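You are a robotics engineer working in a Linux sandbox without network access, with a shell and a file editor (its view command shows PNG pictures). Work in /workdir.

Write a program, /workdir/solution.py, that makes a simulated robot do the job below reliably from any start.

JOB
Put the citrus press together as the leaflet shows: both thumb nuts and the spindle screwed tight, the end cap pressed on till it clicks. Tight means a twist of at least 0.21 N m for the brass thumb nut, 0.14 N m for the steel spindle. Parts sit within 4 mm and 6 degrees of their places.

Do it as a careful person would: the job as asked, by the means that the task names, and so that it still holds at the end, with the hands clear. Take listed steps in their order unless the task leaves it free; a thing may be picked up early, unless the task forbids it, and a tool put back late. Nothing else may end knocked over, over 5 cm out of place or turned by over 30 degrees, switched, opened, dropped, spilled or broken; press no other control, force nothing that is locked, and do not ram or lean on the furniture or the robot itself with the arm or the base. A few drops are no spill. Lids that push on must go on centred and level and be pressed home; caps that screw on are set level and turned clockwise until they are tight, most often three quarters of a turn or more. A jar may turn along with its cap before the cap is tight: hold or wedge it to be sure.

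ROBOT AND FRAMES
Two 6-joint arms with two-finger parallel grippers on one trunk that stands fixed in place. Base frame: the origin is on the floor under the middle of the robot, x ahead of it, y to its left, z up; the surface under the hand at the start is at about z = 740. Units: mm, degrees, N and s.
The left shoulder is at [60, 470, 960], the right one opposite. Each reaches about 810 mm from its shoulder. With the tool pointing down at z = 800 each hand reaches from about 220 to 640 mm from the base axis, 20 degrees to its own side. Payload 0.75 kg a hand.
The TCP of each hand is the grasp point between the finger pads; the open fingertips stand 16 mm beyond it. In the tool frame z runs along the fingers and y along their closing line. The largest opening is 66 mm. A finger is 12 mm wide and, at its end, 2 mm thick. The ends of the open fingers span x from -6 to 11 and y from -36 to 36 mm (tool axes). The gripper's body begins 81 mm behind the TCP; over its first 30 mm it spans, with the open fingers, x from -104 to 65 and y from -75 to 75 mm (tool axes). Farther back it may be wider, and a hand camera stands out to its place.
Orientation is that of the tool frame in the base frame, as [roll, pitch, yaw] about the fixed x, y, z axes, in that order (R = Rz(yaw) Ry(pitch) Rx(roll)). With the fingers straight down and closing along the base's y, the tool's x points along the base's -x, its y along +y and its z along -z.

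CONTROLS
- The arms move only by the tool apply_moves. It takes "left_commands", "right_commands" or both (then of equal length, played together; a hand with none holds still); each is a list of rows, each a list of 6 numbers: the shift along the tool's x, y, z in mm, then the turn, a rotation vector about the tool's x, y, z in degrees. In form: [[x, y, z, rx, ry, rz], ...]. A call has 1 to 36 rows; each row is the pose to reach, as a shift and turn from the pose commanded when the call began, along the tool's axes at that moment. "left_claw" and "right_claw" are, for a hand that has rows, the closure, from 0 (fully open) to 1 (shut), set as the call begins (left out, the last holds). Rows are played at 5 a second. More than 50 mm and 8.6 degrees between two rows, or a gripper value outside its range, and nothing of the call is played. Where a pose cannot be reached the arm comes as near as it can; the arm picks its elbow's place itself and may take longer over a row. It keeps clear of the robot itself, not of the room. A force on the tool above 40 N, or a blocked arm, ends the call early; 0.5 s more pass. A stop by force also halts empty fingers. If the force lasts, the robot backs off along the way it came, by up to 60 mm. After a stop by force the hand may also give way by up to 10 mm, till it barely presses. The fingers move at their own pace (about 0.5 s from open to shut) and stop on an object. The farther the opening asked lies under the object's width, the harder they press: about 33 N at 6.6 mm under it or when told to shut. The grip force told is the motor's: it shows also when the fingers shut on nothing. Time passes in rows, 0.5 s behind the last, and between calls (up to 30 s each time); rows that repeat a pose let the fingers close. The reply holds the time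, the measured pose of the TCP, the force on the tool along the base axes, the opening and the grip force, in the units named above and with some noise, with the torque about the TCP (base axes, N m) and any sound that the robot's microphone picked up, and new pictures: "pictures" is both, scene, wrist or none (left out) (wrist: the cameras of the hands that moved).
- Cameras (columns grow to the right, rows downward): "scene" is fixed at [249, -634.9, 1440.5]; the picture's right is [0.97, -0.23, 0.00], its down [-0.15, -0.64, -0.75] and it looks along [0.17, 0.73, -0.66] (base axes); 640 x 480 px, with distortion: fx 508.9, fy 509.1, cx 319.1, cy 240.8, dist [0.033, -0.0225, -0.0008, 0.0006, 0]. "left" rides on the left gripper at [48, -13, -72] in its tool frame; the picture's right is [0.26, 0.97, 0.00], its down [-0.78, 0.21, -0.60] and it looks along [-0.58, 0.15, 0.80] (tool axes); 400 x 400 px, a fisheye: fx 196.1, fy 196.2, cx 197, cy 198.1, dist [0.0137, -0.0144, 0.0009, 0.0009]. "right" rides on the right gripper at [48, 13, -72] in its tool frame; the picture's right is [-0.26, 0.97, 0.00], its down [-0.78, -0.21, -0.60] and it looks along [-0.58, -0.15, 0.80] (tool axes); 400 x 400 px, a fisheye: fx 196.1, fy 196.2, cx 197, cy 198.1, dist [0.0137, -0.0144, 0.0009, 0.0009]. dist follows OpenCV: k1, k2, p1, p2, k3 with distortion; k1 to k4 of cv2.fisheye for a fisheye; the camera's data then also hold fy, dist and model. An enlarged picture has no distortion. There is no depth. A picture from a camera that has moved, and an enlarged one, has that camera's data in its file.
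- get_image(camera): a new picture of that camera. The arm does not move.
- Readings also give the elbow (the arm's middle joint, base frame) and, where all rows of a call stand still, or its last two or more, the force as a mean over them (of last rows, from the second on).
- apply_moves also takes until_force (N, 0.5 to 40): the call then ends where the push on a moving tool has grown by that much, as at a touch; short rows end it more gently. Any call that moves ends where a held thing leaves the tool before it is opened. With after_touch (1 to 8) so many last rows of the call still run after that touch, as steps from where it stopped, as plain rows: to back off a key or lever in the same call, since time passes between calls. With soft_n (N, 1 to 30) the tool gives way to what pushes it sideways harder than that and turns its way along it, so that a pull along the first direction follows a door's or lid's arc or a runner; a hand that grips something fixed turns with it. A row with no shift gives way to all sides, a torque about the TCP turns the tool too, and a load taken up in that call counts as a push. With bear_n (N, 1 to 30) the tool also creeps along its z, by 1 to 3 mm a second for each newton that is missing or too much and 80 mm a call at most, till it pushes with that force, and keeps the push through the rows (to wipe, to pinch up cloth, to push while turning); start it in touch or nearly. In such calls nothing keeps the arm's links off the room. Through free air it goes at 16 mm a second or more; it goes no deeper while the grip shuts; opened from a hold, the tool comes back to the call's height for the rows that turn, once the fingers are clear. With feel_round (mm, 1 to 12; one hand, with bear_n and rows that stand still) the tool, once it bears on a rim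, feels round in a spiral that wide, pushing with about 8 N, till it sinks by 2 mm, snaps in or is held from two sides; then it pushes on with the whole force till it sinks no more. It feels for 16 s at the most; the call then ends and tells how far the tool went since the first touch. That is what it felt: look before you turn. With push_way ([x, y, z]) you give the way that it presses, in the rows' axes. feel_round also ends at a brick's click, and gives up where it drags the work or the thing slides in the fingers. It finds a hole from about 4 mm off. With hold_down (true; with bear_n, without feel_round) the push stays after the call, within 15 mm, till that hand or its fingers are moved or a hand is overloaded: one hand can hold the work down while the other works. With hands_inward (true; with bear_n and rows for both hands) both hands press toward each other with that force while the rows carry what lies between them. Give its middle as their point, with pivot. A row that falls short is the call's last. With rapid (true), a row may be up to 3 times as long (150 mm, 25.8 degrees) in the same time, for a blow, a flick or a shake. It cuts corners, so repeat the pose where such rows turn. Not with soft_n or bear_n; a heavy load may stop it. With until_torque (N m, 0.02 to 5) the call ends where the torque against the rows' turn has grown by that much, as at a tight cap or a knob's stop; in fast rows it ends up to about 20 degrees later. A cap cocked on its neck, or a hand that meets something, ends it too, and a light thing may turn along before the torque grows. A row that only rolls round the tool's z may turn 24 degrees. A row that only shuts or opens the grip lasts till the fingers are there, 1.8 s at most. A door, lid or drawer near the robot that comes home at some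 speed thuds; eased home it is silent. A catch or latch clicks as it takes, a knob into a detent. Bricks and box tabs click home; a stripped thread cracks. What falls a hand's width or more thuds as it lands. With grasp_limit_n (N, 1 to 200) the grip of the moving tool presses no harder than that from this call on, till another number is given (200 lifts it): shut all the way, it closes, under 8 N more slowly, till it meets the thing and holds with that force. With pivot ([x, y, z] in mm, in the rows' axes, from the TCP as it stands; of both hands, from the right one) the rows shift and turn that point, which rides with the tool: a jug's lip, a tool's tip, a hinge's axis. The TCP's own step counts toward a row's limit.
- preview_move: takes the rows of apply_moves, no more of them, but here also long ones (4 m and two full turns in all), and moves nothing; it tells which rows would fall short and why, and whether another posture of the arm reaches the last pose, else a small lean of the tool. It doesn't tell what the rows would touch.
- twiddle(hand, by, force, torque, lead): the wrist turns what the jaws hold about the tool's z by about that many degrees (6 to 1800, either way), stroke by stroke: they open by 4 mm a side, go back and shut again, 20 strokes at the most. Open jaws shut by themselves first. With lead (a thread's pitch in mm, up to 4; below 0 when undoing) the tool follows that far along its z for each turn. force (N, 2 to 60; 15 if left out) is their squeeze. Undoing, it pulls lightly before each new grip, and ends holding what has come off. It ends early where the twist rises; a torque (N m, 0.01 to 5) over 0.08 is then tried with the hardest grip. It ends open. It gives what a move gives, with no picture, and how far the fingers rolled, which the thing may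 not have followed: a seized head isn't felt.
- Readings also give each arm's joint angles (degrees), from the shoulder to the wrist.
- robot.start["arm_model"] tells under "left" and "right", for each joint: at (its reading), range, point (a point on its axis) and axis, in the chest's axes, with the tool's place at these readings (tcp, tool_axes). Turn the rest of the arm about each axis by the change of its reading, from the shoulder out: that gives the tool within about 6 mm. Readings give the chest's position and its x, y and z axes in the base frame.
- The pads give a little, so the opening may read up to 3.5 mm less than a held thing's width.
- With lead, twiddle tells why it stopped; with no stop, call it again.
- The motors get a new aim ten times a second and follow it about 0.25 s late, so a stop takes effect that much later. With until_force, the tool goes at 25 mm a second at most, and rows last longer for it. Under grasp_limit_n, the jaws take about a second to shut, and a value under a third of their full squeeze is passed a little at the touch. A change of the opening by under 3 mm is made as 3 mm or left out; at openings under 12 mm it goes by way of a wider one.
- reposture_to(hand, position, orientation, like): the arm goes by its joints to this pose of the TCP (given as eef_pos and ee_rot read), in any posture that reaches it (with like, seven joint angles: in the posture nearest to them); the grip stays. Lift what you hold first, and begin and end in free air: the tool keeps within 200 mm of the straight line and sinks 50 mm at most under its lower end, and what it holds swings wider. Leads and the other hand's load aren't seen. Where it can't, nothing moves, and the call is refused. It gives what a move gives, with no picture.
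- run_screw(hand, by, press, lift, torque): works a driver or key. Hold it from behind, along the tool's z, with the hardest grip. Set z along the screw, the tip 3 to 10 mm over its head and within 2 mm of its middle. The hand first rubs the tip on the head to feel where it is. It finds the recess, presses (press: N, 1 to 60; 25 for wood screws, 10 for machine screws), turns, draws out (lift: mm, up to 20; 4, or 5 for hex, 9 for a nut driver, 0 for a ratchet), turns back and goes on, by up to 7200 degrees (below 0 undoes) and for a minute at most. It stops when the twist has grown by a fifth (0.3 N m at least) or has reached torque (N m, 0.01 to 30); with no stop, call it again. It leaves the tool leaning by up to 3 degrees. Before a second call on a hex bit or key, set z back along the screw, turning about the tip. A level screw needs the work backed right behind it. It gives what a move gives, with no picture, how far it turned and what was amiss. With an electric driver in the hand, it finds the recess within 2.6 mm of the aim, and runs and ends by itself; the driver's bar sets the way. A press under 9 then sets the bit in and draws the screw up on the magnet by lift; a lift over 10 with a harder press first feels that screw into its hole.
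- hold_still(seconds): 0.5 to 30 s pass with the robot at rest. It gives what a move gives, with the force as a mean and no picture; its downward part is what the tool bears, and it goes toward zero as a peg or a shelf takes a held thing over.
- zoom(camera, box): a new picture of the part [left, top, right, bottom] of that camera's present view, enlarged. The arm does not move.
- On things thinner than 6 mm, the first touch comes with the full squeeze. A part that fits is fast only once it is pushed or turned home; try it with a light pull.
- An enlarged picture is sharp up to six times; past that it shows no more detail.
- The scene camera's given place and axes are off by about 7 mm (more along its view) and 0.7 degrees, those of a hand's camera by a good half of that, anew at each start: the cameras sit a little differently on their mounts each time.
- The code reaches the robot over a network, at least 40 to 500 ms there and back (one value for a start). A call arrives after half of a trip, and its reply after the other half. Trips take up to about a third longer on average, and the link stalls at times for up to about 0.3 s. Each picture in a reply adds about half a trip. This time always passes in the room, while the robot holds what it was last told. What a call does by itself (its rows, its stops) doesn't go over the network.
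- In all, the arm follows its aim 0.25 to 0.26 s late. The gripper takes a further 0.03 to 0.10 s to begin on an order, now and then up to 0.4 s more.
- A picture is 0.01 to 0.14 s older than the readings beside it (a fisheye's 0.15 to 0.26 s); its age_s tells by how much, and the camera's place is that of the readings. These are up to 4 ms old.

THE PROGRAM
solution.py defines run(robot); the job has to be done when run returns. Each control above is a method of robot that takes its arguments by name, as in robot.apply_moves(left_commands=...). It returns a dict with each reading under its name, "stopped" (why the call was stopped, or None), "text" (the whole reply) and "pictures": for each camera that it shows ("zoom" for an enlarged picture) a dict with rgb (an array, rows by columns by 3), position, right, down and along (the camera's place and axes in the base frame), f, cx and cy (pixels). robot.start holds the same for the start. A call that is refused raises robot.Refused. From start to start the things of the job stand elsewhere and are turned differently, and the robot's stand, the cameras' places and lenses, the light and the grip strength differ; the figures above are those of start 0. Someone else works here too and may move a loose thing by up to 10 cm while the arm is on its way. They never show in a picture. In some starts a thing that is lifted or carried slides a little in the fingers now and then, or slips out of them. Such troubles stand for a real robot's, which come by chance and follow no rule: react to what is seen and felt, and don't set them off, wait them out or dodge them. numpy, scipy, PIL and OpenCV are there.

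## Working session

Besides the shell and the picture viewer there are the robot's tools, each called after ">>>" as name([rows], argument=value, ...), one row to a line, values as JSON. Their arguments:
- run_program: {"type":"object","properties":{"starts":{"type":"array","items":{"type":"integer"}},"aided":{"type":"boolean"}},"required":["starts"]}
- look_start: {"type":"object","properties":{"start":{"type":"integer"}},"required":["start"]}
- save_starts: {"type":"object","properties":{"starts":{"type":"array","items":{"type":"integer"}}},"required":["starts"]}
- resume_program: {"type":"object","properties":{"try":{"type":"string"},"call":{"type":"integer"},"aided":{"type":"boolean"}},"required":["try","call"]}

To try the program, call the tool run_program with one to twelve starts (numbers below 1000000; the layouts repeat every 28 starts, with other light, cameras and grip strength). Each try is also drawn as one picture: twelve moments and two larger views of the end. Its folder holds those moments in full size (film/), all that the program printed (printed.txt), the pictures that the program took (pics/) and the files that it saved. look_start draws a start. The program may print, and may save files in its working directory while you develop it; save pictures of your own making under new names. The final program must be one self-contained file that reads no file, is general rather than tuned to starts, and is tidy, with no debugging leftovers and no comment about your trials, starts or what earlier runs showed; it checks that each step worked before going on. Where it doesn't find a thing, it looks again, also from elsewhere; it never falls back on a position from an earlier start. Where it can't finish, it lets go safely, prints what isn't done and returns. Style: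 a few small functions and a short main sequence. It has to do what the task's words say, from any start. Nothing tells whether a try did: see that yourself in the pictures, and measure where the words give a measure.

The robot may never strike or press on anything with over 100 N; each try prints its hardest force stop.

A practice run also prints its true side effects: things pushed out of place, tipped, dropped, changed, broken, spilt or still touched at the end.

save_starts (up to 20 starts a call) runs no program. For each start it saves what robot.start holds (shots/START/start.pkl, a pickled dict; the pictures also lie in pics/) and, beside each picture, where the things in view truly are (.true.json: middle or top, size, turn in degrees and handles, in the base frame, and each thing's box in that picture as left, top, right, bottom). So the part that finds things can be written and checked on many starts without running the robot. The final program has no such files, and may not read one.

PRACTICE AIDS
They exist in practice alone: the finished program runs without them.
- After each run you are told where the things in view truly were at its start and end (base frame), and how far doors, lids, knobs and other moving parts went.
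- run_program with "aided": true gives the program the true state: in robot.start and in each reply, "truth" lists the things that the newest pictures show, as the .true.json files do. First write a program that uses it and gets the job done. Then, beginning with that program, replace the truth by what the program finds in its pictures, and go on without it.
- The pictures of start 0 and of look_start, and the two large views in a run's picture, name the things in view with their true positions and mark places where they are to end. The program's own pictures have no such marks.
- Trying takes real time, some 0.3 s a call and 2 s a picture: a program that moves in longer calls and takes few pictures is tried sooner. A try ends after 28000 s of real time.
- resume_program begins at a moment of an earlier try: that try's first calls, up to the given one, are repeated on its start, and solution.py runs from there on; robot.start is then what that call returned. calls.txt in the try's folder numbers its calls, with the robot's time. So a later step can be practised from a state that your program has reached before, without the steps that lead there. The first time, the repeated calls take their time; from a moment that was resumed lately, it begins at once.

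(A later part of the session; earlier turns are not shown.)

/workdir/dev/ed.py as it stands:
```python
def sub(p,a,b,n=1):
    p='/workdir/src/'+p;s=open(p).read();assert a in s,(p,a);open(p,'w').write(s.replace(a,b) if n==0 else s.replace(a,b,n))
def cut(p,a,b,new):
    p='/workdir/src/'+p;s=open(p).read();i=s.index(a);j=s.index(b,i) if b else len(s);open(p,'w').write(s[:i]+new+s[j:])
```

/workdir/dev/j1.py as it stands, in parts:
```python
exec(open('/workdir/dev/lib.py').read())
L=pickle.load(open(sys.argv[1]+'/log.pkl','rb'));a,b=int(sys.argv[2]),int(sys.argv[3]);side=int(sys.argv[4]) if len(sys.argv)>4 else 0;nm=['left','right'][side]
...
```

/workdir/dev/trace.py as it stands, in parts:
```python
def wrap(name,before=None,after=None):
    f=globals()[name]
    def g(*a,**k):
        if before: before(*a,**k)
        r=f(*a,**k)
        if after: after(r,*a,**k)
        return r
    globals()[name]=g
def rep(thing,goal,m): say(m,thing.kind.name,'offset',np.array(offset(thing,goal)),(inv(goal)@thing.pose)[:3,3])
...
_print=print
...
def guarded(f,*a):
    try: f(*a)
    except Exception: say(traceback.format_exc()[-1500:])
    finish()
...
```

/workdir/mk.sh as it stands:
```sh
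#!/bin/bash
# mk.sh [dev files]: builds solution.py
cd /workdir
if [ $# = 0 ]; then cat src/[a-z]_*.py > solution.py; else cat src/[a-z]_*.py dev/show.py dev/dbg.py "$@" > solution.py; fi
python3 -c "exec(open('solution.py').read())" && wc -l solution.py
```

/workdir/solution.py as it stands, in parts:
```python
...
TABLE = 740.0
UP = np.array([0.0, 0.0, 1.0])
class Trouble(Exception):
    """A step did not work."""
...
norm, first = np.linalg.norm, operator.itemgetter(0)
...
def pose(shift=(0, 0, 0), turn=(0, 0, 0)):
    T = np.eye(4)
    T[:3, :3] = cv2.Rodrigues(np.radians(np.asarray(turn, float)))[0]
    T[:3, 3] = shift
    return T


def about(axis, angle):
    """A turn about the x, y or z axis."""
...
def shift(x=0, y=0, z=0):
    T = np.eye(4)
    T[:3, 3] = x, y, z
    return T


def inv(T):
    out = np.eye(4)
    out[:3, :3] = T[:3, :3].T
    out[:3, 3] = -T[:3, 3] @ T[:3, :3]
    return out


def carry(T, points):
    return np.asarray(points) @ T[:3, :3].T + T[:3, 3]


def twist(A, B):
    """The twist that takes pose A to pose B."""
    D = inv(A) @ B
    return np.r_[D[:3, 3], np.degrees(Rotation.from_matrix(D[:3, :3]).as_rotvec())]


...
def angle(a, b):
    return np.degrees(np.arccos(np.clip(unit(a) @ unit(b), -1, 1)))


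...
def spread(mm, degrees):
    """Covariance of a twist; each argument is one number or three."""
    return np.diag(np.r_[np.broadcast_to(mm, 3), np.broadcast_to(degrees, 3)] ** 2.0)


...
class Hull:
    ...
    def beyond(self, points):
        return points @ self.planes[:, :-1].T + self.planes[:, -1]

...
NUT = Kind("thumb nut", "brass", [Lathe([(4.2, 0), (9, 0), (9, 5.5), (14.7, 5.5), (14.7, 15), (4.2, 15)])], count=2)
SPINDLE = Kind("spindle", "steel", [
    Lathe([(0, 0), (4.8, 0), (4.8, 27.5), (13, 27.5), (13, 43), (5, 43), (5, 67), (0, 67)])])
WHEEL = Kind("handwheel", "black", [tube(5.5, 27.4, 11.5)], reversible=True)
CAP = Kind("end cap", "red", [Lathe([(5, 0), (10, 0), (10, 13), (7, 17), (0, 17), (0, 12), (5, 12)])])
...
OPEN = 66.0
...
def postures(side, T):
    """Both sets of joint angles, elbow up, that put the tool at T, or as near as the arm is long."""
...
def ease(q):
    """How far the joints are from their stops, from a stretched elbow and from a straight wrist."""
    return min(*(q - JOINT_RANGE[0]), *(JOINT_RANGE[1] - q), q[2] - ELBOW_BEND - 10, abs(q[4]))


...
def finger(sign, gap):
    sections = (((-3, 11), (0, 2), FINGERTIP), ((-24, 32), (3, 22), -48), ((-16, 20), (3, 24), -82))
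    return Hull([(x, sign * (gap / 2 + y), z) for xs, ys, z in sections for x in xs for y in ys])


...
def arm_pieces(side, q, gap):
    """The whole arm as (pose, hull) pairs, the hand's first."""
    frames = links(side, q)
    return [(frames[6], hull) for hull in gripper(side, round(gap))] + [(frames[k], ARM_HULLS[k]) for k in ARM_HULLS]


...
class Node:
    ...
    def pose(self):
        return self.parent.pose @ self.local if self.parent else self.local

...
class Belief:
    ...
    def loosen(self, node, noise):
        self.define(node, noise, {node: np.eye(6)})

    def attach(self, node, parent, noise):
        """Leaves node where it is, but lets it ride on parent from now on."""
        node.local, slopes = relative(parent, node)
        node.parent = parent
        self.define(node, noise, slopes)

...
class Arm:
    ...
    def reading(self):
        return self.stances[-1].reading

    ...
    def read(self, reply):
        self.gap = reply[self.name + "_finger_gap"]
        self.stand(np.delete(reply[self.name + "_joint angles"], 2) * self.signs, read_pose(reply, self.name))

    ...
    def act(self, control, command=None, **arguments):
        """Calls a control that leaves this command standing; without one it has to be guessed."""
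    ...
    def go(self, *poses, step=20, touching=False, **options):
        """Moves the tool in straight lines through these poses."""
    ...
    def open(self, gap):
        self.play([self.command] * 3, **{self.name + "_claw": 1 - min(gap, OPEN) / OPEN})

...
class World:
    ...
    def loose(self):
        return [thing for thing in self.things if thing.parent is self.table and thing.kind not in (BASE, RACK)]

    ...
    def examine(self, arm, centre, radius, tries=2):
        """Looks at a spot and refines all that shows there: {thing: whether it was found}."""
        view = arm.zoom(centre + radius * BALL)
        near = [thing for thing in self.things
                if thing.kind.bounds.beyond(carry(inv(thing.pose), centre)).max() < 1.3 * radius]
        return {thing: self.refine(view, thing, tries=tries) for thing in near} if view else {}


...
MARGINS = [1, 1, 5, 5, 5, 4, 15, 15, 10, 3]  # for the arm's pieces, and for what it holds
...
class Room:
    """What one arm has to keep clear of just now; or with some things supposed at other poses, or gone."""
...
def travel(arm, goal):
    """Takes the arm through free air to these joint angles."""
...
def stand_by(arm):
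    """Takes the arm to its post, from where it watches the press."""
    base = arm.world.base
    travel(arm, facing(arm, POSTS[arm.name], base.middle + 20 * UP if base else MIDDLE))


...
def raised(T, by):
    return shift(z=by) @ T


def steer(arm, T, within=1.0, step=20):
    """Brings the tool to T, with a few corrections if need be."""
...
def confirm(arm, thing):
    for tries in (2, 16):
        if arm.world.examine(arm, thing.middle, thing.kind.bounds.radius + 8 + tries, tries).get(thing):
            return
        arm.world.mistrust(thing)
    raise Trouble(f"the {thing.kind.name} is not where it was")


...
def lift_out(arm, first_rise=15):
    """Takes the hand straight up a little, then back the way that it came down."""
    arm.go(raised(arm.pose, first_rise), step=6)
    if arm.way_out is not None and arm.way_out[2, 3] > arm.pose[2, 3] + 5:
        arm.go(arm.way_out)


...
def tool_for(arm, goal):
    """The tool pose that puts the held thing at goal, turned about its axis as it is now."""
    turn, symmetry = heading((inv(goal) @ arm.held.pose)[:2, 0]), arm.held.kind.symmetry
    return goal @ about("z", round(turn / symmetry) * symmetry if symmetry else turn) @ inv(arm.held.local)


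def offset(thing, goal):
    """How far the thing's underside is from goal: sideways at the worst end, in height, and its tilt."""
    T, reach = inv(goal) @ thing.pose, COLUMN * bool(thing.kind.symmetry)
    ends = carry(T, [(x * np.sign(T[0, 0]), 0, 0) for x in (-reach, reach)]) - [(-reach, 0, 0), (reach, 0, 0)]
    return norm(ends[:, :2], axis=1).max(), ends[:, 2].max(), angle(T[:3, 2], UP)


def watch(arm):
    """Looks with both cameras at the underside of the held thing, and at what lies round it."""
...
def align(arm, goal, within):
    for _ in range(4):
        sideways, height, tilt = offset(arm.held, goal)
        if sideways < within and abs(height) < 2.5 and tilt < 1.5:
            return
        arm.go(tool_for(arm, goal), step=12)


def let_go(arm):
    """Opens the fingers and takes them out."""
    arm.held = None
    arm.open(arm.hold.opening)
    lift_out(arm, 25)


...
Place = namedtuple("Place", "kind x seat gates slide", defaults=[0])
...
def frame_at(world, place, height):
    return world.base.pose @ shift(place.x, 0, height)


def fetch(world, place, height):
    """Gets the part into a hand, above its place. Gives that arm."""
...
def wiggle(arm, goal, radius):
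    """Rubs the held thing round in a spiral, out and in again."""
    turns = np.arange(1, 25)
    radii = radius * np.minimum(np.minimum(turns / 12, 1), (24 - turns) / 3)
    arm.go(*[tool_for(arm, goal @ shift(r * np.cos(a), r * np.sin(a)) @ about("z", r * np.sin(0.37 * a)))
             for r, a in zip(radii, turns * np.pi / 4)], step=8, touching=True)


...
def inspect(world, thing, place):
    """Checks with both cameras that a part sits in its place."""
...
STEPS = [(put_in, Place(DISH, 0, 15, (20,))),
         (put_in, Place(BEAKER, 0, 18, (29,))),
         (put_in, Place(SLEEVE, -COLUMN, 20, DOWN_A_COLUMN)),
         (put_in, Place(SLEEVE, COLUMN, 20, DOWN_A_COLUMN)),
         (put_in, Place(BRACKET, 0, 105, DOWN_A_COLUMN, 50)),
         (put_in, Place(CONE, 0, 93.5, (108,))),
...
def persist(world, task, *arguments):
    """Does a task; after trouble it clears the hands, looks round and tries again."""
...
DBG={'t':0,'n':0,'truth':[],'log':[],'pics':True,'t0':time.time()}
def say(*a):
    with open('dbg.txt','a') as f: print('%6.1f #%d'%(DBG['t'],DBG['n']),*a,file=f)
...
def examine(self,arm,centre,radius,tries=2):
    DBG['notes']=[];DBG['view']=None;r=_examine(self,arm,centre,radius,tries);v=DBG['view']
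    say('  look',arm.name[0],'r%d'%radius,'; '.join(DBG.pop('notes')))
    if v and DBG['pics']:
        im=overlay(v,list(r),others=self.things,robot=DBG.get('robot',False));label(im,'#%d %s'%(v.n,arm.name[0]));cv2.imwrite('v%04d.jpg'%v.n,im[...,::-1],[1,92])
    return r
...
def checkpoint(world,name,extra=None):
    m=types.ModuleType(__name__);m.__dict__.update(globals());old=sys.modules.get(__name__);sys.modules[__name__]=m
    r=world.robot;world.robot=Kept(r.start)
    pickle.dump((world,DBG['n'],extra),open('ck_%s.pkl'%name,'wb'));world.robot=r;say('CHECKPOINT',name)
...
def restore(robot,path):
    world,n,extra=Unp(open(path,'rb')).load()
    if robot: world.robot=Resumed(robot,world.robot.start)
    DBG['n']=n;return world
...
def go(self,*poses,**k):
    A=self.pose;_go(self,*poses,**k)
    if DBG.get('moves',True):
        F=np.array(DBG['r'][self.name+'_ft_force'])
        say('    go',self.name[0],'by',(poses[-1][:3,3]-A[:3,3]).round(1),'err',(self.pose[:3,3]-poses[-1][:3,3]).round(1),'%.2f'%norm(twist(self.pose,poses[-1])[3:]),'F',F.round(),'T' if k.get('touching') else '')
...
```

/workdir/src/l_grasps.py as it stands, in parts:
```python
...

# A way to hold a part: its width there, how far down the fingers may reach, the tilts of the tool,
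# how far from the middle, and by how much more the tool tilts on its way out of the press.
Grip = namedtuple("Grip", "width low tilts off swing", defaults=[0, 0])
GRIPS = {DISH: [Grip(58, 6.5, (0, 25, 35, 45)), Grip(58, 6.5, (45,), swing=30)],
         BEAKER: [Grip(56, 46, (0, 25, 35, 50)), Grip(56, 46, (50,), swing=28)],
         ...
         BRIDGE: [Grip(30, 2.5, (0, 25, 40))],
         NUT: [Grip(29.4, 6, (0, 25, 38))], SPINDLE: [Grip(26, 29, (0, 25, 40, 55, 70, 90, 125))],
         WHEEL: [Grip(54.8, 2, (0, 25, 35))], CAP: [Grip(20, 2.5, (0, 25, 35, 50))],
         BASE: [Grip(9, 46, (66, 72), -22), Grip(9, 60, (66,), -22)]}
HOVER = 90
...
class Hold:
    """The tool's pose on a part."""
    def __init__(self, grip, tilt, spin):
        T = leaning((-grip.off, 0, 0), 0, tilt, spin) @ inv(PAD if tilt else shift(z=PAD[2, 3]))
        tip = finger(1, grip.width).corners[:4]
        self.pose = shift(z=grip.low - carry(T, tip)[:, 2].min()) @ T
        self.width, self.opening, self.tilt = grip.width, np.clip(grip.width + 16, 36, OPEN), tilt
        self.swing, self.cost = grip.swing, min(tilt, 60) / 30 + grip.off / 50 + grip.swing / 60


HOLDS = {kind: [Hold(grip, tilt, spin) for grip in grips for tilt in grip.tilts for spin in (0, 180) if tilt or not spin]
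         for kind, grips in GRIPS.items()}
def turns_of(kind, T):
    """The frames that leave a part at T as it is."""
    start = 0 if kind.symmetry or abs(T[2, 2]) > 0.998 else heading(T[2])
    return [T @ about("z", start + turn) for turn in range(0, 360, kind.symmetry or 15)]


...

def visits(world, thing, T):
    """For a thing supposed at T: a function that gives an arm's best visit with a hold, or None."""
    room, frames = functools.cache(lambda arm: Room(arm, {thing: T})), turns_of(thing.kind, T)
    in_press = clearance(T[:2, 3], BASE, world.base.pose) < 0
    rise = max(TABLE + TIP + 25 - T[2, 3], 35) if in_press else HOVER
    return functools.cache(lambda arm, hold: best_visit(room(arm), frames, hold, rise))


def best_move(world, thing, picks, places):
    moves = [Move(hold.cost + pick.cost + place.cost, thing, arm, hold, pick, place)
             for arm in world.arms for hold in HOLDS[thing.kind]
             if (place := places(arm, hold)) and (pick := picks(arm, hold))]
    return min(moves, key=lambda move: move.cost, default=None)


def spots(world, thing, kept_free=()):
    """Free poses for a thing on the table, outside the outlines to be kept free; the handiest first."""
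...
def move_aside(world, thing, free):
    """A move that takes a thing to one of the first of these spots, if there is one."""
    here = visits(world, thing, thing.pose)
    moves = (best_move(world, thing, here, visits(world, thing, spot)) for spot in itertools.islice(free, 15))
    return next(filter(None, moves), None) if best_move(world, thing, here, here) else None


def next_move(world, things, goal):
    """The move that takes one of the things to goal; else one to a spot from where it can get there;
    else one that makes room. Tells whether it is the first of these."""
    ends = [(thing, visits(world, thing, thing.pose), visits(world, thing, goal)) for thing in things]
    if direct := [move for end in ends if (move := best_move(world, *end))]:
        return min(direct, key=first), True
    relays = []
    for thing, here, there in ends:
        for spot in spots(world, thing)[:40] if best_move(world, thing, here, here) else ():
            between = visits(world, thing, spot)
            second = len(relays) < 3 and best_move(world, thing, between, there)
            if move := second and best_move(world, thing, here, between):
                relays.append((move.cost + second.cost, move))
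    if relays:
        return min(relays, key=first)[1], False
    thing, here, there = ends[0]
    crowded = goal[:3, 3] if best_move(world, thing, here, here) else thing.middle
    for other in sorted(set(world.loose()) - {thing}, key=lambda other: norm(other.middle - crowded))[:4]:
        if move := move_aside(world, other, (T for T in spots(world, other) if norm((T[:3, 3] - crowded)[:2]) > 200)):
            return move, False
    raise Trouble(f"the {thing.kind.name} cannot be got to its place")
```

```bash
cd /workdir
cat > /tmp/e.py <<'EOF'
import sys; sys.path.insert(0,'/workdir/dev')
from ed import *
cut('l_grasps.py','# A way to hold a part','GRIPS = {','''# A way to hold a part: its width there, how far down the fingers may reach, the tilts of the tool, how
# far from the middle, by how much more the tool tilts on its way out of the press, and the tool's spins.
Grip = namedtuple("Grip", "width low tilts off swing spins", defaults=[0, 0, (0, 180)])
''')
sub('l_grasps.py','''         NUT: [Grip(29.4, 6, (0, 25, 38))], SPINDLE: [Grip(26, 29, (0, 25, 40, 55, 70, 90, 125))],
''','''         NUT: [Grip(29.4, 6, (0, 25, 38))],
         SPINDLE: [Grip(26, 29, (0, 25, 40, 55, 70, 90, 125, 140)), Grip(15.5, 25.5, (90,), 12, spins=(90, -90))],
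''')
sub('l_grasps.py','''        tip = finger(1, grip.width).corners[:4]
        self.pose = shift(z=grip.low - carry(T, tip)[:, 2].min()) @ T
''','''        tips = np.vstack([finger(sign, grip.width).corners[:4] for sign in (1, -1)])
        self.pose = shift(z=grip.low - carry(T, tips)[:, 2].min()) @ T
''')
sub('l_grasps.py','for spin in (0, 180) if tilt or not spin]','for spin in grip.spins if tilt or not spin]')
sub('l_grasps.py','''def visits(world, thing, T):
    """For a thing supposed at T: a function that gives an arm's best visit with a hold, or None."""
    room, frames = functools.cache(lambda arm: Room(arm, {thing: T})), turns_of(thing.kind, T)''','''def visits(world, thing, T, gone=()):
    """For a thing supposed at T: a function that gives an arm's best visit with a hold, or None."""
    room, frames = functools.cache(lambda arm: Room(arm, {**dict.fromkeys(gone), thing: T})), turns_of(thing.kind, T)''')
cut('l_grasps.py','''    thing, here, there = ends[0]''','''    raise Trouble(f"the {thing.kind.name} cannot be got''','''    thing, here, _ = ends[0]
    crowded = goal if best_move(world, thing, here, here) else thing.pose
    near = sorted(set(world.loose()) - {thing}, key=lambda other: norm(other.middle - crowded[:3, 3]))
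    for k, other in enumerate(near[:5], 1):
        freed = visits(world, thing, crowded, near[:k])
        free = (T for T in spots(world, other) if norm((T - crowded)[:2, 3]) > 60 + norm(other.middle - crowded[:3, 3]))
        if move := best_move(world, thing, freed, freed) and move_aside(world, other, free):
            return move, False
''')
EOF
python3 /tmp/e.py
cat > src/p_screwing.py <<'EOF'
# ---------------------------------------------------------------- screwing and pressing

ROLL = 155  # how far the hand rolls to either side in a stroke
FREE_TWIST = 0.04  # what the wrist's own friction adds to the twist that is read
UPRIGHT = {NUT: Hold(Grip(29.4, 6.5, ()), 0, 0), SPINDLE: Hold(Grip(26, 33, ()), 0, 0), CAP: Hold(Grip(0, 17, ()), 0, 0)}


def fitted(world, place):
    things = [thing for thing in world.things if thing.kind is place.kind and thing.parent is world.base]
    return min(things, key=lambda thing: abs(thing.local[0, 3] - place.x))


def height_of(world, thing):
    """Looks how high a part stands in the press now, and whether the press has crept."""
    world.belief.loosen(world.base, spread((0.7, 0.7, 0), (0, 0, 0.4)))
    world.belief.loosen(thing, spread((0.2, 0.2, 1), 0.7))
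    found = [world.examine(arm, thing.middle, thing.kind.bounds.radius + 15, 4).get(thing) for arm in world.arms]
    if not any(found):
        confirm(world.arms[1], thing)
    return thing.local[2, 3]


def upright_over(arm, place, height):
    """The tool's pose on a part that stands straight at that height, rolled as the tool is now."""
    T = frame_at(arm.world, place, height) @ arm.hold.pose
    return T @ about("z", twist(T, arm.pose)[5])


def come_over(world, thing, place):
    """Brings the left hand, upright and open, just above a part in the press."""
    arm, hold = world.arms[0], UPRIGHT[place.kind]
    visit = visits(world, thing, frame_at(world, place, thing.local[2, 3] + 5))(arm, hold)
    if visit is None:
        raise Trouble(f"the hand cannot get over the {thing.kind.name}")
    travel(arm, visit.above)
    arm.hold = hold
    arm.open(hold.opening)
    steer(arm, upright_over(arm, place, height_of(world, thing) + 14), 1.5)
    return arm


def roll(arm, by, gap, wait=4, **options):
    """Sets the fingers, waits so many rows, and rolls the hand. Gives the twist that is left on it."""
    turns = np.r_[np.zeros(wait), np.linspace(0, by, int(abs(by) / 22) + 2)[1:], by, by]
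    rows = {arm.name + "_commands": [[0, 0, 0, 0, 0, float(turn)] for turn in turns], arm.name + "_claw": 1 - gap / OPEN}
    reply = arm.act("apply_moves", arm.command + [0, 0, 0, 0, 0, by], **rows, **options)
    if reply["stopped"]:
        raise Trouble(reply["stopped"])
    return reply[arm.name + "_ft_torque"][2] - FREE_TWIST


def nip_up(arm, torque):
    """Turns on in small steps with the whole grip. Gives the twist that was reached."""
    twists = [roll(arm, 2, 0, 6, grasp_limit_n=200)]
    while len(twists) < 25 and max(twists) < 1.45 * torque:
        twists.append(roll(arm, 2 if twists[-1] > 0.5 * torque else 4, 0, 0))
    return max(twists)


def tighten(world, place, pitch, torque):
    """Screws a part down stroke by stroke with a light grip, then tight."""
    thing = fitted(world, place)
    arm, snug = come_over(world, thing, place), False
    for _ in range(30):
        roll(arm, -ROLL - arm.command[5], arm.hold.opening)
        height = height_of(world, thing)
        steer(arm, upright_over(arm, place, height), 1.2, step=8)
        if snug and height < place.seat + 1.5 and nip_up(arm, torque) > torque + 0.02:
            let_go(arm)
            stand_by(arm)
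            return inspect(world, thing, place)
        snug = roll(arm, ROLL - arm.command[5], 0, grasp_limit_n=15) > 0.05 or height < place.seat + 0.5
        thing.local = raised(thing.local, -min(pitch * ROLL / 180, max(height - place.seat, 0)))
    raise Trouble(f"the {thing.kind.name} does not get tight")


EOF
cat >> dev/trace.py <<'EOF'
if 'roll' in globals():
    wrap('roll',None,lambda r,a,by,gap,*x,**k:gap or say('  ROLL %.0f twist %.2f lag %.1f'%(by,r,a.command[5]-a.reading[5]),a.gap,DBG['r']['left_grasp_force'],DBG['r']['left_ft_force']))
    wrap('height_of',None,lambda r,w,t:say('  AT',t.local[:3,3],'tilt %.1f'%angle(t.local[:3,2],UP),'base',w.base.pose[:2,3]))
EOF
cat > dev/r5.py <<'EOF'
TRIES=2
def probe(world,place,hs):
    arm=fetch(world,place,place.seat);at=functools.partial(frame_at,world,place)
    g=place.gates[0];arm.go(tool_for(arm,at(g+7)),step=12);watch(arm);align(arm,at(g+4),.8)
    for h in hs:
        arm.go(tool_for(arm,at(h)),step=3,touching=True);watch(arm);rep(arm.held,at(0),'PROBE %g'%h)
        if offset(arm.held,at(h))[1]>2 and offset(arm.held,at(g))[1]>-1.5: wiggle(arm,at(h),2);watch(arm);rep(arm.held,at(0),'PROBE %g'%h)
        if offset(arm.held,at(h))[1]>2: break
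    thing=arm.held
    world.belief.attach(thing,world.base,spread(1,1.5));let_go(arm);stand_by(arm)
    world.belief.loosen(thing,spread(1,6));height_of(world,thing);return thing
def run(robot):
    def main():
        world=restore(robot,'/workdir/runs/023_start1/ck_spring-.pkl')
        for step in STEPS[11:12]: persist(world,*step)
        sp=probe(world,Place(SPINDLE,0,214,(221,)),(217,214,211,208,205))
        tighten(world,Place(SPINDLE,0,193.7,()),1.5,.14);checkpoint(world,'spindle_tight')
        probe(world,Place(WHEEL,0,237,(260.7,)),(256,250,244,238,234))
        place=Place(CAP,0,252,(260.7,))
        cap=probe(world,place,(257,254,251,248))
        arm=come_over(world,cap,place);arm.open(0);steer(arm,upright_over(arm,place,height_of(world,cap)+3),1,6)
        for n in (12,20,30):
            r=arm.act('apply_moves',left_commands=[[0]*6]*12,bear_n=n);say('BEAR',n,r['text'].replace('\n','|')[:900],[k for k in r]);height_of(world,cap)
        lift_out(arm);stand_by(arm);height_of(world,cap)
    guarded(main)
EOF
./mk.sh dev/trace.py dev/r5.py
cat > /tmp/t.py <<'EOF'
import os
os.chdir('/tmp')
exec(open('/workdir/solution.py').read())
world=restore(None,'/workdir/runs/027_start1/ck_bridge.pkl')
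b=[t for t in world.things if t.kind is SPINDLE][0]
_print(b.pose)
p=visits(world,b,b.pose);v=visits(world,b,frame_at(world,Place(SPINDLE,0,214,()),214))
for a in world.arms: _print([(hd.tilt,p(a,hd) and round(float(p(a,hd).cost),1),v(a,hd) and round(float(v(a,hd).cost),1)) for hd in HOLDS[SPINDLE]])
t=time.time();m,f=next_move(world,[b],frame_at(world,Place(SPINDLE,0,214,()),214));_print(f,m.thing.kind.name,m.arm.name,m.hold.tilt,m.hold.width,m.place.frame,time.time()-t)
EOF
python3 /tmp/t.py
```

```text
2130 solution.py
[[ -0.     0.19  -0.98 626.26]
 [  0.    -0.98  -0.19  38.43]
 [ -1.    -0.     0.   753.  ]
 [  0.     0.     0.     1.  ]]
[(0, None, 0.5), (25, None, 0.4), (25, None, 0.6), (40, None, 0.3), (40, None, 0.6), (55, None, 0.5), (55, None, 0.6), (70, None, 0.5), (70, None, 0.6), (90, None, None), (90, None, None), (125, None, None), (125, None, None), (140, None, None), (140, None, None), (90, None, None), (90, None, None)]
[(0, None, None), (25, None, None), (25, None, None), (40, None, None), (40, None, None), (55, None, 0.3), (55, None, 0.6), (70, None, 0.9), (70, None, 0.9), (90, None, None), (90, None, None), (125, None, None), (125, None, None), (140, None, None), (140, None, None), (90, None, None), (90, None, None)]Traceback (most recent call last):
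  File "/tmp/t.py", line 9, in <module>
    t=time.time();m,f=next_move(world,[b],frame_at(world,Place(SPINDLE,0,214,()),214));_print(f,m.thing.kind.name,m.arm.name,m.hold.tilt,m.hold.width,m.place.frame,time.time()-t)
                      ~~~~~~~~~^^^^^^^^^^^^^^^^^^^^^^^^^^^^^^^^^^^^^^^^^^^^^^^^^^^^^^^
  File "<string>", line 1493, in next_move
Trouble: the spindle cannot be got to its place
```

```bash
cd /workdir; cat > /tmp/t.py <<'EOF'
import os
os.chdir('/tmp')
exec(open('/workdir/solution.py').read())
world=restore(None,'/workdir/runs/027_start1/ck_bridge.pkl')
b=[t for t in world.things if t.kind is SPINDLE][0];a=world.arms[0]
room=Room(a,{b:b.pose})
def why(room,q,op):
    out=[]
    for k,((T,hull),m) in enumerate(zip(arm_pieces(room.arm.side,q,op),MARGINS)):
        c=carry(T,hull.corners)
        if c[:,2].min()-TABLE<m: out.append((k,'table',round(c[:,2].min()-TABLE-m,1)))
        for t in world.things:
            g=hull.beyond(carry(inv(T)@t.pose,t.kind.skin)).max(1).min()-m
            if g<0: out.append((k,t.kind.name,round(float(g),1)))
    return out
for hd in HOLDS[SPINDLE][-6:]:
  for f in turns_of(SPINDLE,b.pose):
    T=f@hd.pose
    if T[2,2]<-.3:
        q=max(postures(1,T),key=ease)
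        if ease(q)>0: _print(hd.tilt,hd.width,T[:3,2],q.round(),round(ease(q)),why(room,q,hd.opening))
EOF
python3 /tmp/t.py
```

```text
90 15.5 [ 0.13 -0.69 -0.71] [ -29.   66.   46.  -49.   46. -102.] 4 []
90 15.5 [ 0.16 -0.85 -0.5 ] [-27.  67.  55. -78.  44. -73.] 3 [(4, 'table', np.float64(-24.3)), (4, 'thumb nut', -8.3)]
90 15.5 [ 0.13 -0.69 -0.71] [-30.  67.  45. -48.  46.  77.] 3 [(7, 'bridge', -1.7)]
90 15.5 [ 0.16 -0.85 -0.5 ] [-27.  67.  55. -78.  44. 106.] 3 [(5, 'table', np.float64(-2.7)), (5, 'thumb nut', -9.1)]
```

```bash
cd /workdir; ls; ls src dev runs; wc -l src/*; cat mk.sh
```

```text
dev
mk.sh
mont.py
pics
runs
shots
solution.py
src
start0
tab.py
v
dev:
calib.py
dbg.py
e1.py
e2.py
e3.py
e4.py
e5.py
ed.py
exp.py
j1.py
kin.py
lib.py
models.py
pfit.py
plot.py
r1.py
r2.py
r3.py
r4.py
r5.py
replay.py
s1.py
s2.py
s3.py
s4.py
s5.py
show.py
t1.py
t2.py
t3.py
t4.py
t5.py
t6.py
t7.py
trace.py
u1.py
u10.py
u2.py
u3.py
u4.py
u5.py
u6.py
u7.py
u8.py
u9.py
vis.py
x1.py
x2.py
x3.py
x4.py
x5.py
x6.py
x7.py

runs:
002_start0
003_start0
004_start0
004_start1
005_start1
006_start0
006_start2
007_start1
008_start3
008_start8
009_start1
010_start1
011_start3
012_start1
012_start15
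013_start1
014_start10
014_start11
014_start17
014_start19
014_start3
014_start4
014_start5
014_start8
015_start1
016_start1
017_start1
017_start17
017_start19
018_start19
019_start19
020_start1
020_start17
020_start19
021_start1
021_start19
022_start1
023_start1
024_start1
025_start1
026_start1
027_start1

src:
a_geometry.py
b_shapes.py
c_parts.py
d_robot.py
e_belief.py
f_pictures.py
g_arm.py
h_search.py
i_world.py
j_ways.py
k_survey.py
l_grasps.py
m_skills.py
n_tow.py
o_fitting.py
p_screwing.py
q_main.py
  118 src/a_geometry.py
  131 src/b_shapes.py
   90 src/c_parts.py
  102 src/d_robot.py
  132 src/e_belief.py
  233 src/f_pictures.py
  153 src/g_arm.py
  140 src/h_search.py
   68 src/i_world.py
   79 src/j_ways.py
  114 src/k_survey.py
  135 src/l_grasps.py
  126 src/m_skills.py
  121 src/n_tow.py
   89 src/o_fitting.py
   76 src/p_screwing.py
   64 src/q_main.py
 1971 total
#!/bin/bash
# mk.sh [dev files]: builds solution.py
cd /workdir
if [ $# = 0 ]; then cat src/[a-z]_*.py > solution.py; else cat src/[a-z]_*.py dev/show.py dev/dbg.py "$@" > solution.py; fi
python3 -c "exec(open('solution.py').read())" && wc -l solution.py
```

```bash
cd /workdir; cat src/a_geometry.py src/b_shapes.py src/c_parts.py
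```

```text
"""Put the citrus press together.

Every part has a shape model whose edges are fitted to the pictures. One Kalman filter
holds the parts' poses together with the errors of the joints and cameras, so each look
also calibrates the robot. Grasps and ways are checked against the same models.
Units are mm and degrees; a pose is a 4 x 4 matrix; a twist is a shift and a rotation
vector along a pose's own axes.
"""
import contextlib
import functools
import itertools
import operator
from collections import namedtuple

import cv2
import numpy as np
from scipy.ndimage import maximum_filter
from scipy.spatial import ConvexHull
from scipy.spatial.transform import Rotation

TABLE = 740.0
UP = np.array([0.0, 0.0, 1.0])


class Trouble(Exception):
    """A step did not work."""


# ---------------------------------------------------------------- geometry

norm, first = np.linalg.norm, operator.itemgetter(0)


def unit(v):
    return v / np.maximum(norm(v, axis=-1, keepdims=True), 1e-9)


def pose(shift=(0, 0, 0), turn=(0, 0, 0)):
    T = np.eye(4)
    T[:3, :3] = cv2.Rodrigues(np.radians(np.asarray(turn, float)))[0]
    T[:3, 3] = shift
    return T


def about(axis, angle):
    """A turn about the x, y or z axis."""
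    i, j = {"x": (1, 2), "y": (2, 0), "z": (0, 1)}[axis]
    T = np.eye(4)
    T[i, i] = T[j, j] = np.cos(np.radians(angle))
    T[j, i] = np.sin(np.radians(angle))
    T[i, j] = -T[j, i]
    return T


def shift(x=0, y=0, z=0):
    T = np.eye(4)
    T[:3, 3] = x, y, z
    return T


def inv(T):
    out = np.eye(4)
    out[:3, :3] = T[:3, :3].T
    out[:3, 3] = -T[:3, 3] @ T[:3, :3]
    return out


def carry(T, points):
    return np.asarray(points) @ T[:3, :3].T + T[:3, 3]


def twist(A, B):
    """The twist that takes pose A to pose B."""
    D = inv(A) @ B
    return np.r_[D[:3, 3], np.degrees(Rotation.from_matrix(D[:3, :3]).as_rotvec())]


def moved(T, by):
    return T @ pose(by[:3], by[3:])


def transfer(T):
    """Maps a frame's twist to that of a frame fixed to it at T."""
    R = T[:3, :3].T
    return np.block([[R, np.radians(R @ np.cross(np.eye(3), T[:3, 3]).T)], [np.zeros((3, 3)), R]])


def angle(a, b):
    return np.degrees(np.arccos(np.clip(unit(a) @ unit(b), -1, 1)))


def heading(v):
    return np.degrees(np.arctan2(v[1], v[0]))


def leaning(place, yaw=0, tilt=0, spin=0):
    """A tool pose whose fingers lean from straight down toward the heading yaw."""
    return shift(*place) @ about("z", yaw) @ about("y", 180 - tilt) @ about("z", spin)


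def pointing(place, target, spin=0):
    way = np.subtract(target, place)
    return leaning(place, heading(way), angle(way, -UP), spin)


def spread(mm, degrees):
    """Covariance of a twist; each argument is one number or three."""
    return np.diag(np.r_[np.broadcast_to(mm, 3), np.broadcast_to(degrees, 3)] ** 2.0)


def grid(*axes):
    return np.stack(np.meshgrid(*axes, indexing="ij"), -1).reshape(-1, len(axes))


def ramp(x, zero, one):
    return np.clip((x - zero) / (one - zero), 0, 1)


# ---------------------------------------------------------------- shapes
# Edges are rows of a point and its tangent; a skin is points all over the surface.

RAY_STEPS = np.r_[np.arange(0.8, 8, 0.8), np.arange(8, 60, 2.0), np.arange(60, 260, 4.0)]


def segment(a, b, step):
    way = np.subtract(b, a)
    count = int(norm(way) / step + 0.5)
    share = (np.arange(count)[:, None] + 0.5) / max(count, 1)
    return np.c_[a + share * way, np.tile(unit(way), (count, 1))]


def circle(x, radius, z, step, y=0):
    count = max(12, int(2 * np.pi * radius / step))
    a = (np.arange(count) + 0.5) * 2 * np.pi / count
    c, s = np.cos(a), np.sin(a)
    return np.c_[x + radius * c, y + radius * s, np.full(count, z), -s, c, np.zeros(count)]


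class Solid:
    def hides(self, points, eye):
        way = eye - points
        far = norm(way, axis=1, keepdims=True)
        steps = np.minimum(RAY_STEPS, far)[..., None]
        return self.holds(points[:, None] + steps * (way / far)[:, None]).any(1)


class Lathe(Solid):
    """A turned solid: a closed (radius, height) outline about an upright axis at x."""

    def __init__(self, outline, x=0):
        self.x, self.outline = x, np.array(outline, float)
        self.sides = np.roll(self.outline, -1, 0) - self.outline
        self.normals = unit(self.sides[:, ::-1] * [1, -1])
        self.sharp = (self.normals * np.roll(self.normals, 1, 0)).sum(1) < 0.82
        self.bottom = self.outline[:, 1].min() - 1
        cells = (self.outline - [0, self.bottom]) * 4
        section = np.zeros(cells.max(0)[::-1].astype(int) + 5, np.uint8)
        cv2.fillPoly(section, [np.int32(np.round(cells * 16))], 1, shift=4)
        self.section = cv2.erode(section, np.ones((3, 3))) > 0

    def holds(self, points):
        rows, columns = self.section.shape
        r = np.hypot(points[..., 0] - self.x, points[..., 1]) * 4 + 0.5
        z = (points[..., 2] - self.bottom) * 4 + 0.5
        return self.section[np.clip(z, 0, rows - 1).astype(int), np.minimum(r, columns - 1).astype(int)]

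    def skin(self, step):
        spots = [corner + share * side for corner, side in zip(self.outline, self.sides)
                 for share in np.arange(0, 0.99, 1 / np.ceil(norm(side) / step))]
        return np.vstack([circle(self.x, r, z, step)[:, :3] for r, z in spots])

    def edges(self, eye, step):
        eye = eye - [self.x, 0, 0]
        far, rows = np.hypot(*eye[:2]), []
        for k, ((r, z), (dr, dz), (nr, nz)) in enumerate(zip(self.outline, self.sides, self.normals)):
            if r > 0:
                ring = circle(self.x, r, z, step)
                outward = ring[:, 4] * eye[0] - ring[:, 3] * eye[1] - r
                one, other = (n[0] * outward + n[1] * (eye[2] - z) > 0 for n in self.normals[[k - 1, k]])
                rows.append(ring[one | other if self.sharp[k] else one ^ other])
            grazing = nr * r - nz * (eye[2] - z)
            if abs(grazing) < nr * far:
                for a in np.radians(heading(eye)) + np.array([-1, 1]) * np.arccos(grazing / (nr * far)):
                    c, s = np.cos(a), np.sin(a)
                    start = np.array([self.x + r * c, r * s, z])
                    rows.append(segment(start, start + [dr * c, dr * s, dz], step))
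        return np.vstack(rows)


def tube(inner, outer, length):
    return Lathe([(inner, 0), (outer, 0), (outer, length), (inner, length)])


class Slab(Solid):
    """A block lying on z = 0, with holes (x, y, radius, height of the floor)."""

    def __init__(self, length, width, height, holes):
        self.size, self.holes = np.array([length / 2, width / 2, height]), holes

    def holds(self, points):
        x, y, z = np.moveaxis(points, -1, 0)
        inside = (abs(x) < self.size[0] - 0.2) & (abs(y) < self.size[1] - 0.2)
        inside &= (z > 0.2) & (z < self.size[2] - 0.2)
        for hx, hy, radius, floor in self.holes:
            inside &= (np.hypot(x - hx, y - hy) > radius + 0.2) | (z < floor - 0.2)
        return inside

    def skin(self, step):
        low = self.size * [-1, -1, 0]
        points = grid(*[np.linspace(a, b, int((b - a) / step) + 2) for a, b in zip(low, self.size)])
        points = points[((points == low) | (points == self.size)).any(1)]
        return points[self.holds(np.clip(points, low + 1, self.size - 1))]

    def edges(self, eye, step):
        corners = grid([-1, 1], [-1, 1], [0, 1]) * self.size
        rows = [segment(a, b, step) for a, b in itertools.combinations(corners, 2) if (a != b).sum() == 1]
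        rows += [circle(x, r, z, step / 1.5, y) for x, y, r, floor in self.holes for z in (floor, self.size[2])]
        return np.vstack(rows)


class Hull:
    """A convex solid round the given corners."""

    def __init__(self, corners):
        self.corners = np.array(corners, float)
        self.planes = np.unique(ConvexHull(self.corners).equations.round(5), axis=0)
        self.middle = (self.corners.min(0) + self.corners.max(0)) / 2
        self.radius = norm(self.corners - self.middle, axis=1).max()

    def skin(self):
        return np.vstack([np.linspace(a, b, int(norm(a - b) / 20) + 2)
                          for a, b in itertools.combinations(self.corners, 2)])

    def beyond(self, points):
        return points @ self.planes[:, :-1].T + self.planes[:, -1]

    def hides(self, points, eye):
        near, far = self.beyond(points), self.beyond(eye)
        crossing = near / np.where(abs(near - far) < 1e-9, 1e-9, near - far)
        enters = np.where(near > 0, np.where(far > 0, 2, crossing), 0).max(1)
        leaves = np.where((far > 0) & (near <= 0), crossing, 1).min(1)
        return (enters < leaves) & (far.max() > 3)


def box(xs, ys, zs):
    return Hull(grid(xs, ys, zs))


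# ---------------------------------------------------------------- the parts

COLUMN = 58.0  # from the base's middle to each column
TIP = 235.0  # height of the columns
RACK_HOLES = [(-30, y, 11.8, 5) for y in (-81, -27, 27, 81)] + [(50, 50, 22.8, 5), (50, -50, 6.3, 5)]


class Kind:
    """Shape and colour of a part. Its origin is the middle of its underside as assembled."""

    def __init__(self, name, colour, solids, count=1, symmetry=0, reversible=False, crispness=1.0):
        self.name, self.colour, self.solids, self.count = name, colour, solids, count
        self.symmetry = symmetry  # the turn after which it looks the same; 0 for a round part
        self.reversible = reversible  # whether it is the same upside down
        self.crispness = crispness  # how much of the modelled edges shows in pictures
        self.skin = np.vstack([solid.skin(5) for solid in solids])
        self.outlines = [skin[ConvexHull(skin).vertices] for skin in (solid.skin(8) for solid in solids)]
        low, high = self.skin.min(0), self.skin.max(0)
        self.bounds = box(*np.c_[low, high])
        self.height, self.radius = high[2], norm(self.skin[:, :2], axis=1).max()

    def rests(self):
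        """The poses in which it may lie on z = 0, its middle over the origin; the upright one first."""
        if self.symmetry:
            return [np.eye(4)]
        outline = np.vstack([self.solids[0].outline * [sign, 1] for sign in (1, -1)])
        hull, centre, rests = ConvexHull(outline), [0, self.skin[:, 2].mean()], [np.eye(4)]
        for (a, b), (nr, nz, offset) in zip(outline[hull.simplices], hull.equations):
            steady = norm(a - b) > -0.45 * (centre[1] * nz + offset) and 0 < (centre - a) @ (b - a) < (b - a) @ (b - a)
            if steady and nr > -1e-6 and -0.99 < nz < 1.01 - 0.1 * self.reversible:
                T = shift(z=-offset) @ about("y", 90 + heading((nr, nz)))
                rests.append(shift(-carry(T, self.bounds.middle)[0]) @ T)
        return sorted(rests, key=lambda T: -T[2, 2])

    def at_rest(self, T):
        """The pose of rest on the table that is nearly T; None if there is none."""
        middle = carry(T, self.bounds.middle)
        for rest in self.rests:
            off, height = angle(T[:3, 2], UP) - angle(rest[:3, 2], UP), TABLE + carry(rest, self.bounds.middle)[2]
            if abs(off) < 5 and abs(middle[2] - height) < 2:
                return pose((*middle[:2], height), off * unit(np.cross(T[:3, 2], UP))) @ shift(*-middle) @ T
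        return None

    def holds(self, points):
        return np.any([solid.holds(points) for solid in self.solids], 0)

    def hides(self, points, eye):
        hidden = self.bounds.hides(points, eye)
        hidden[hidden] = np.any([solid.hides(points[hidden], eye) for solid in self.solids], 0)
        return hidden

    def edges(self, eye, step):
        rows = np.vstack([solid.edges(eye, step) for solid in self.solids])
        return rows[~np.any([solid.hides(rows[:, :3], eye) for solid in self.solids], 0)]


def bar(width, height, hole, middle_hole=None):
    holes = [(-COLUMN, 0, hole, 0), (COLUMN, 0, hole, 0)]
    return Slab(152, width, height, holes + ([(0, 0, middle_hole, 0)] if middle_hole else []))


def column(x):
    return Lathe([(0, 20), (6, 20), (6, 206.5), (4, 206.5), (4, 234), (3, TIP), (0, TIP)], x)


BASE = Kind("base", "red", [Slab(170, 110, 20, [(0, 0, 29.8, 15)]), column(-COLUMN), column(COLUMN)], symmetry=180)
RACK = Kind("rack", "pine", [Slab(200, 210, 35, RACK_HOLES)], symmetry=360)
DISH = Kind("drip dish", "black", [Lathe([(0, 0), (29, 0), (29, 14), (25.4, 14), (25.4, 3), (0, 3)])])
BEAKER = Kind("beaker", "steel", [Lathe([(0, 0), (22.5, 0), (28, 60), (26.6, 60), (21.2, 2), (0, 2)])])
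SLEEVE = Kind("sleeve", "black", [tube(6.6, 11, 85)], count=2, reversible=True)
BRACKET = Kind("bracket", "red", [bar(58, 8, 6.8, 22.2)], symmetry=180)
CONE = Kind("juice cone", "steel", [
    Lathe([(4, 0), (7, 0), (20, 19.5), (29, 19.5), (29, 29), (19.3, 29), (18.3, 28), (18.3, 21)])])
SIEVE = Kind("pip sieve", "brass", [
    Lathe([(0, 0), (17, 0), (17, 7), (27, 7), (27, 16), (15.6, 16), (15.6, 9), (0, 9)])])
REAMER = Kind("reamer", "white", [
    Lathe([(0, 0), (14, 0), (14, 6), (18, 6), (18, 11), (16.5, 19), (13.5, 26), (9, 31.5), (3.5, 35), (0, 35)])])
SPRING = Kind("spring", "steel", [tube(8, 9.8, 55)], count=2, reversible=True, crispness=0.7)
PLATE = Kind("press plate", "steel", [
    bar(30, 8, 6.8), Lathe([(0, 0), (28, 0), (28, 4), (27, 10), (20, 16.5), (11, 21), (0, 22)])], symmetry=180, crispness=0.75)
BRIDGE = Kind("bridge", "red", [bar(30, 14, 4.5, 5.5)], symmetry=180)
NUT = Kind("thumb nut", "brass", [Lathe([(4.2, 0), (9, 0), (9, 5.5), (14.7, 5.5), (14.7, 15), (4.2, 15)])], count=2)
SPINDLE = Kind("spindle", "steel", [
    Lathe([(0, 0), (4.8, 0), (4.8, 27.5), (13, 27.5), (13, 43), (5, 43), (5, 67), (0, 67)])])
WHEEL = Kind("handwheel", "black", [tube(5.5, 27.4, 11.5)], reversible=True)
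CAP = Kind("end cap", "red", [Lathe([(5, 0), (10, 0), (10, 13), (7, 17), (0, 17), (0, 12), (5, 12)])])
LOOSE = [RACK, BRACKET, BRIDGE, PLATE, WHEEL, DISH, SIEVE, BEAKER, CONE, REAMER, SLEEVE, NUT, CAP, SPRING, SPINDLE]
```

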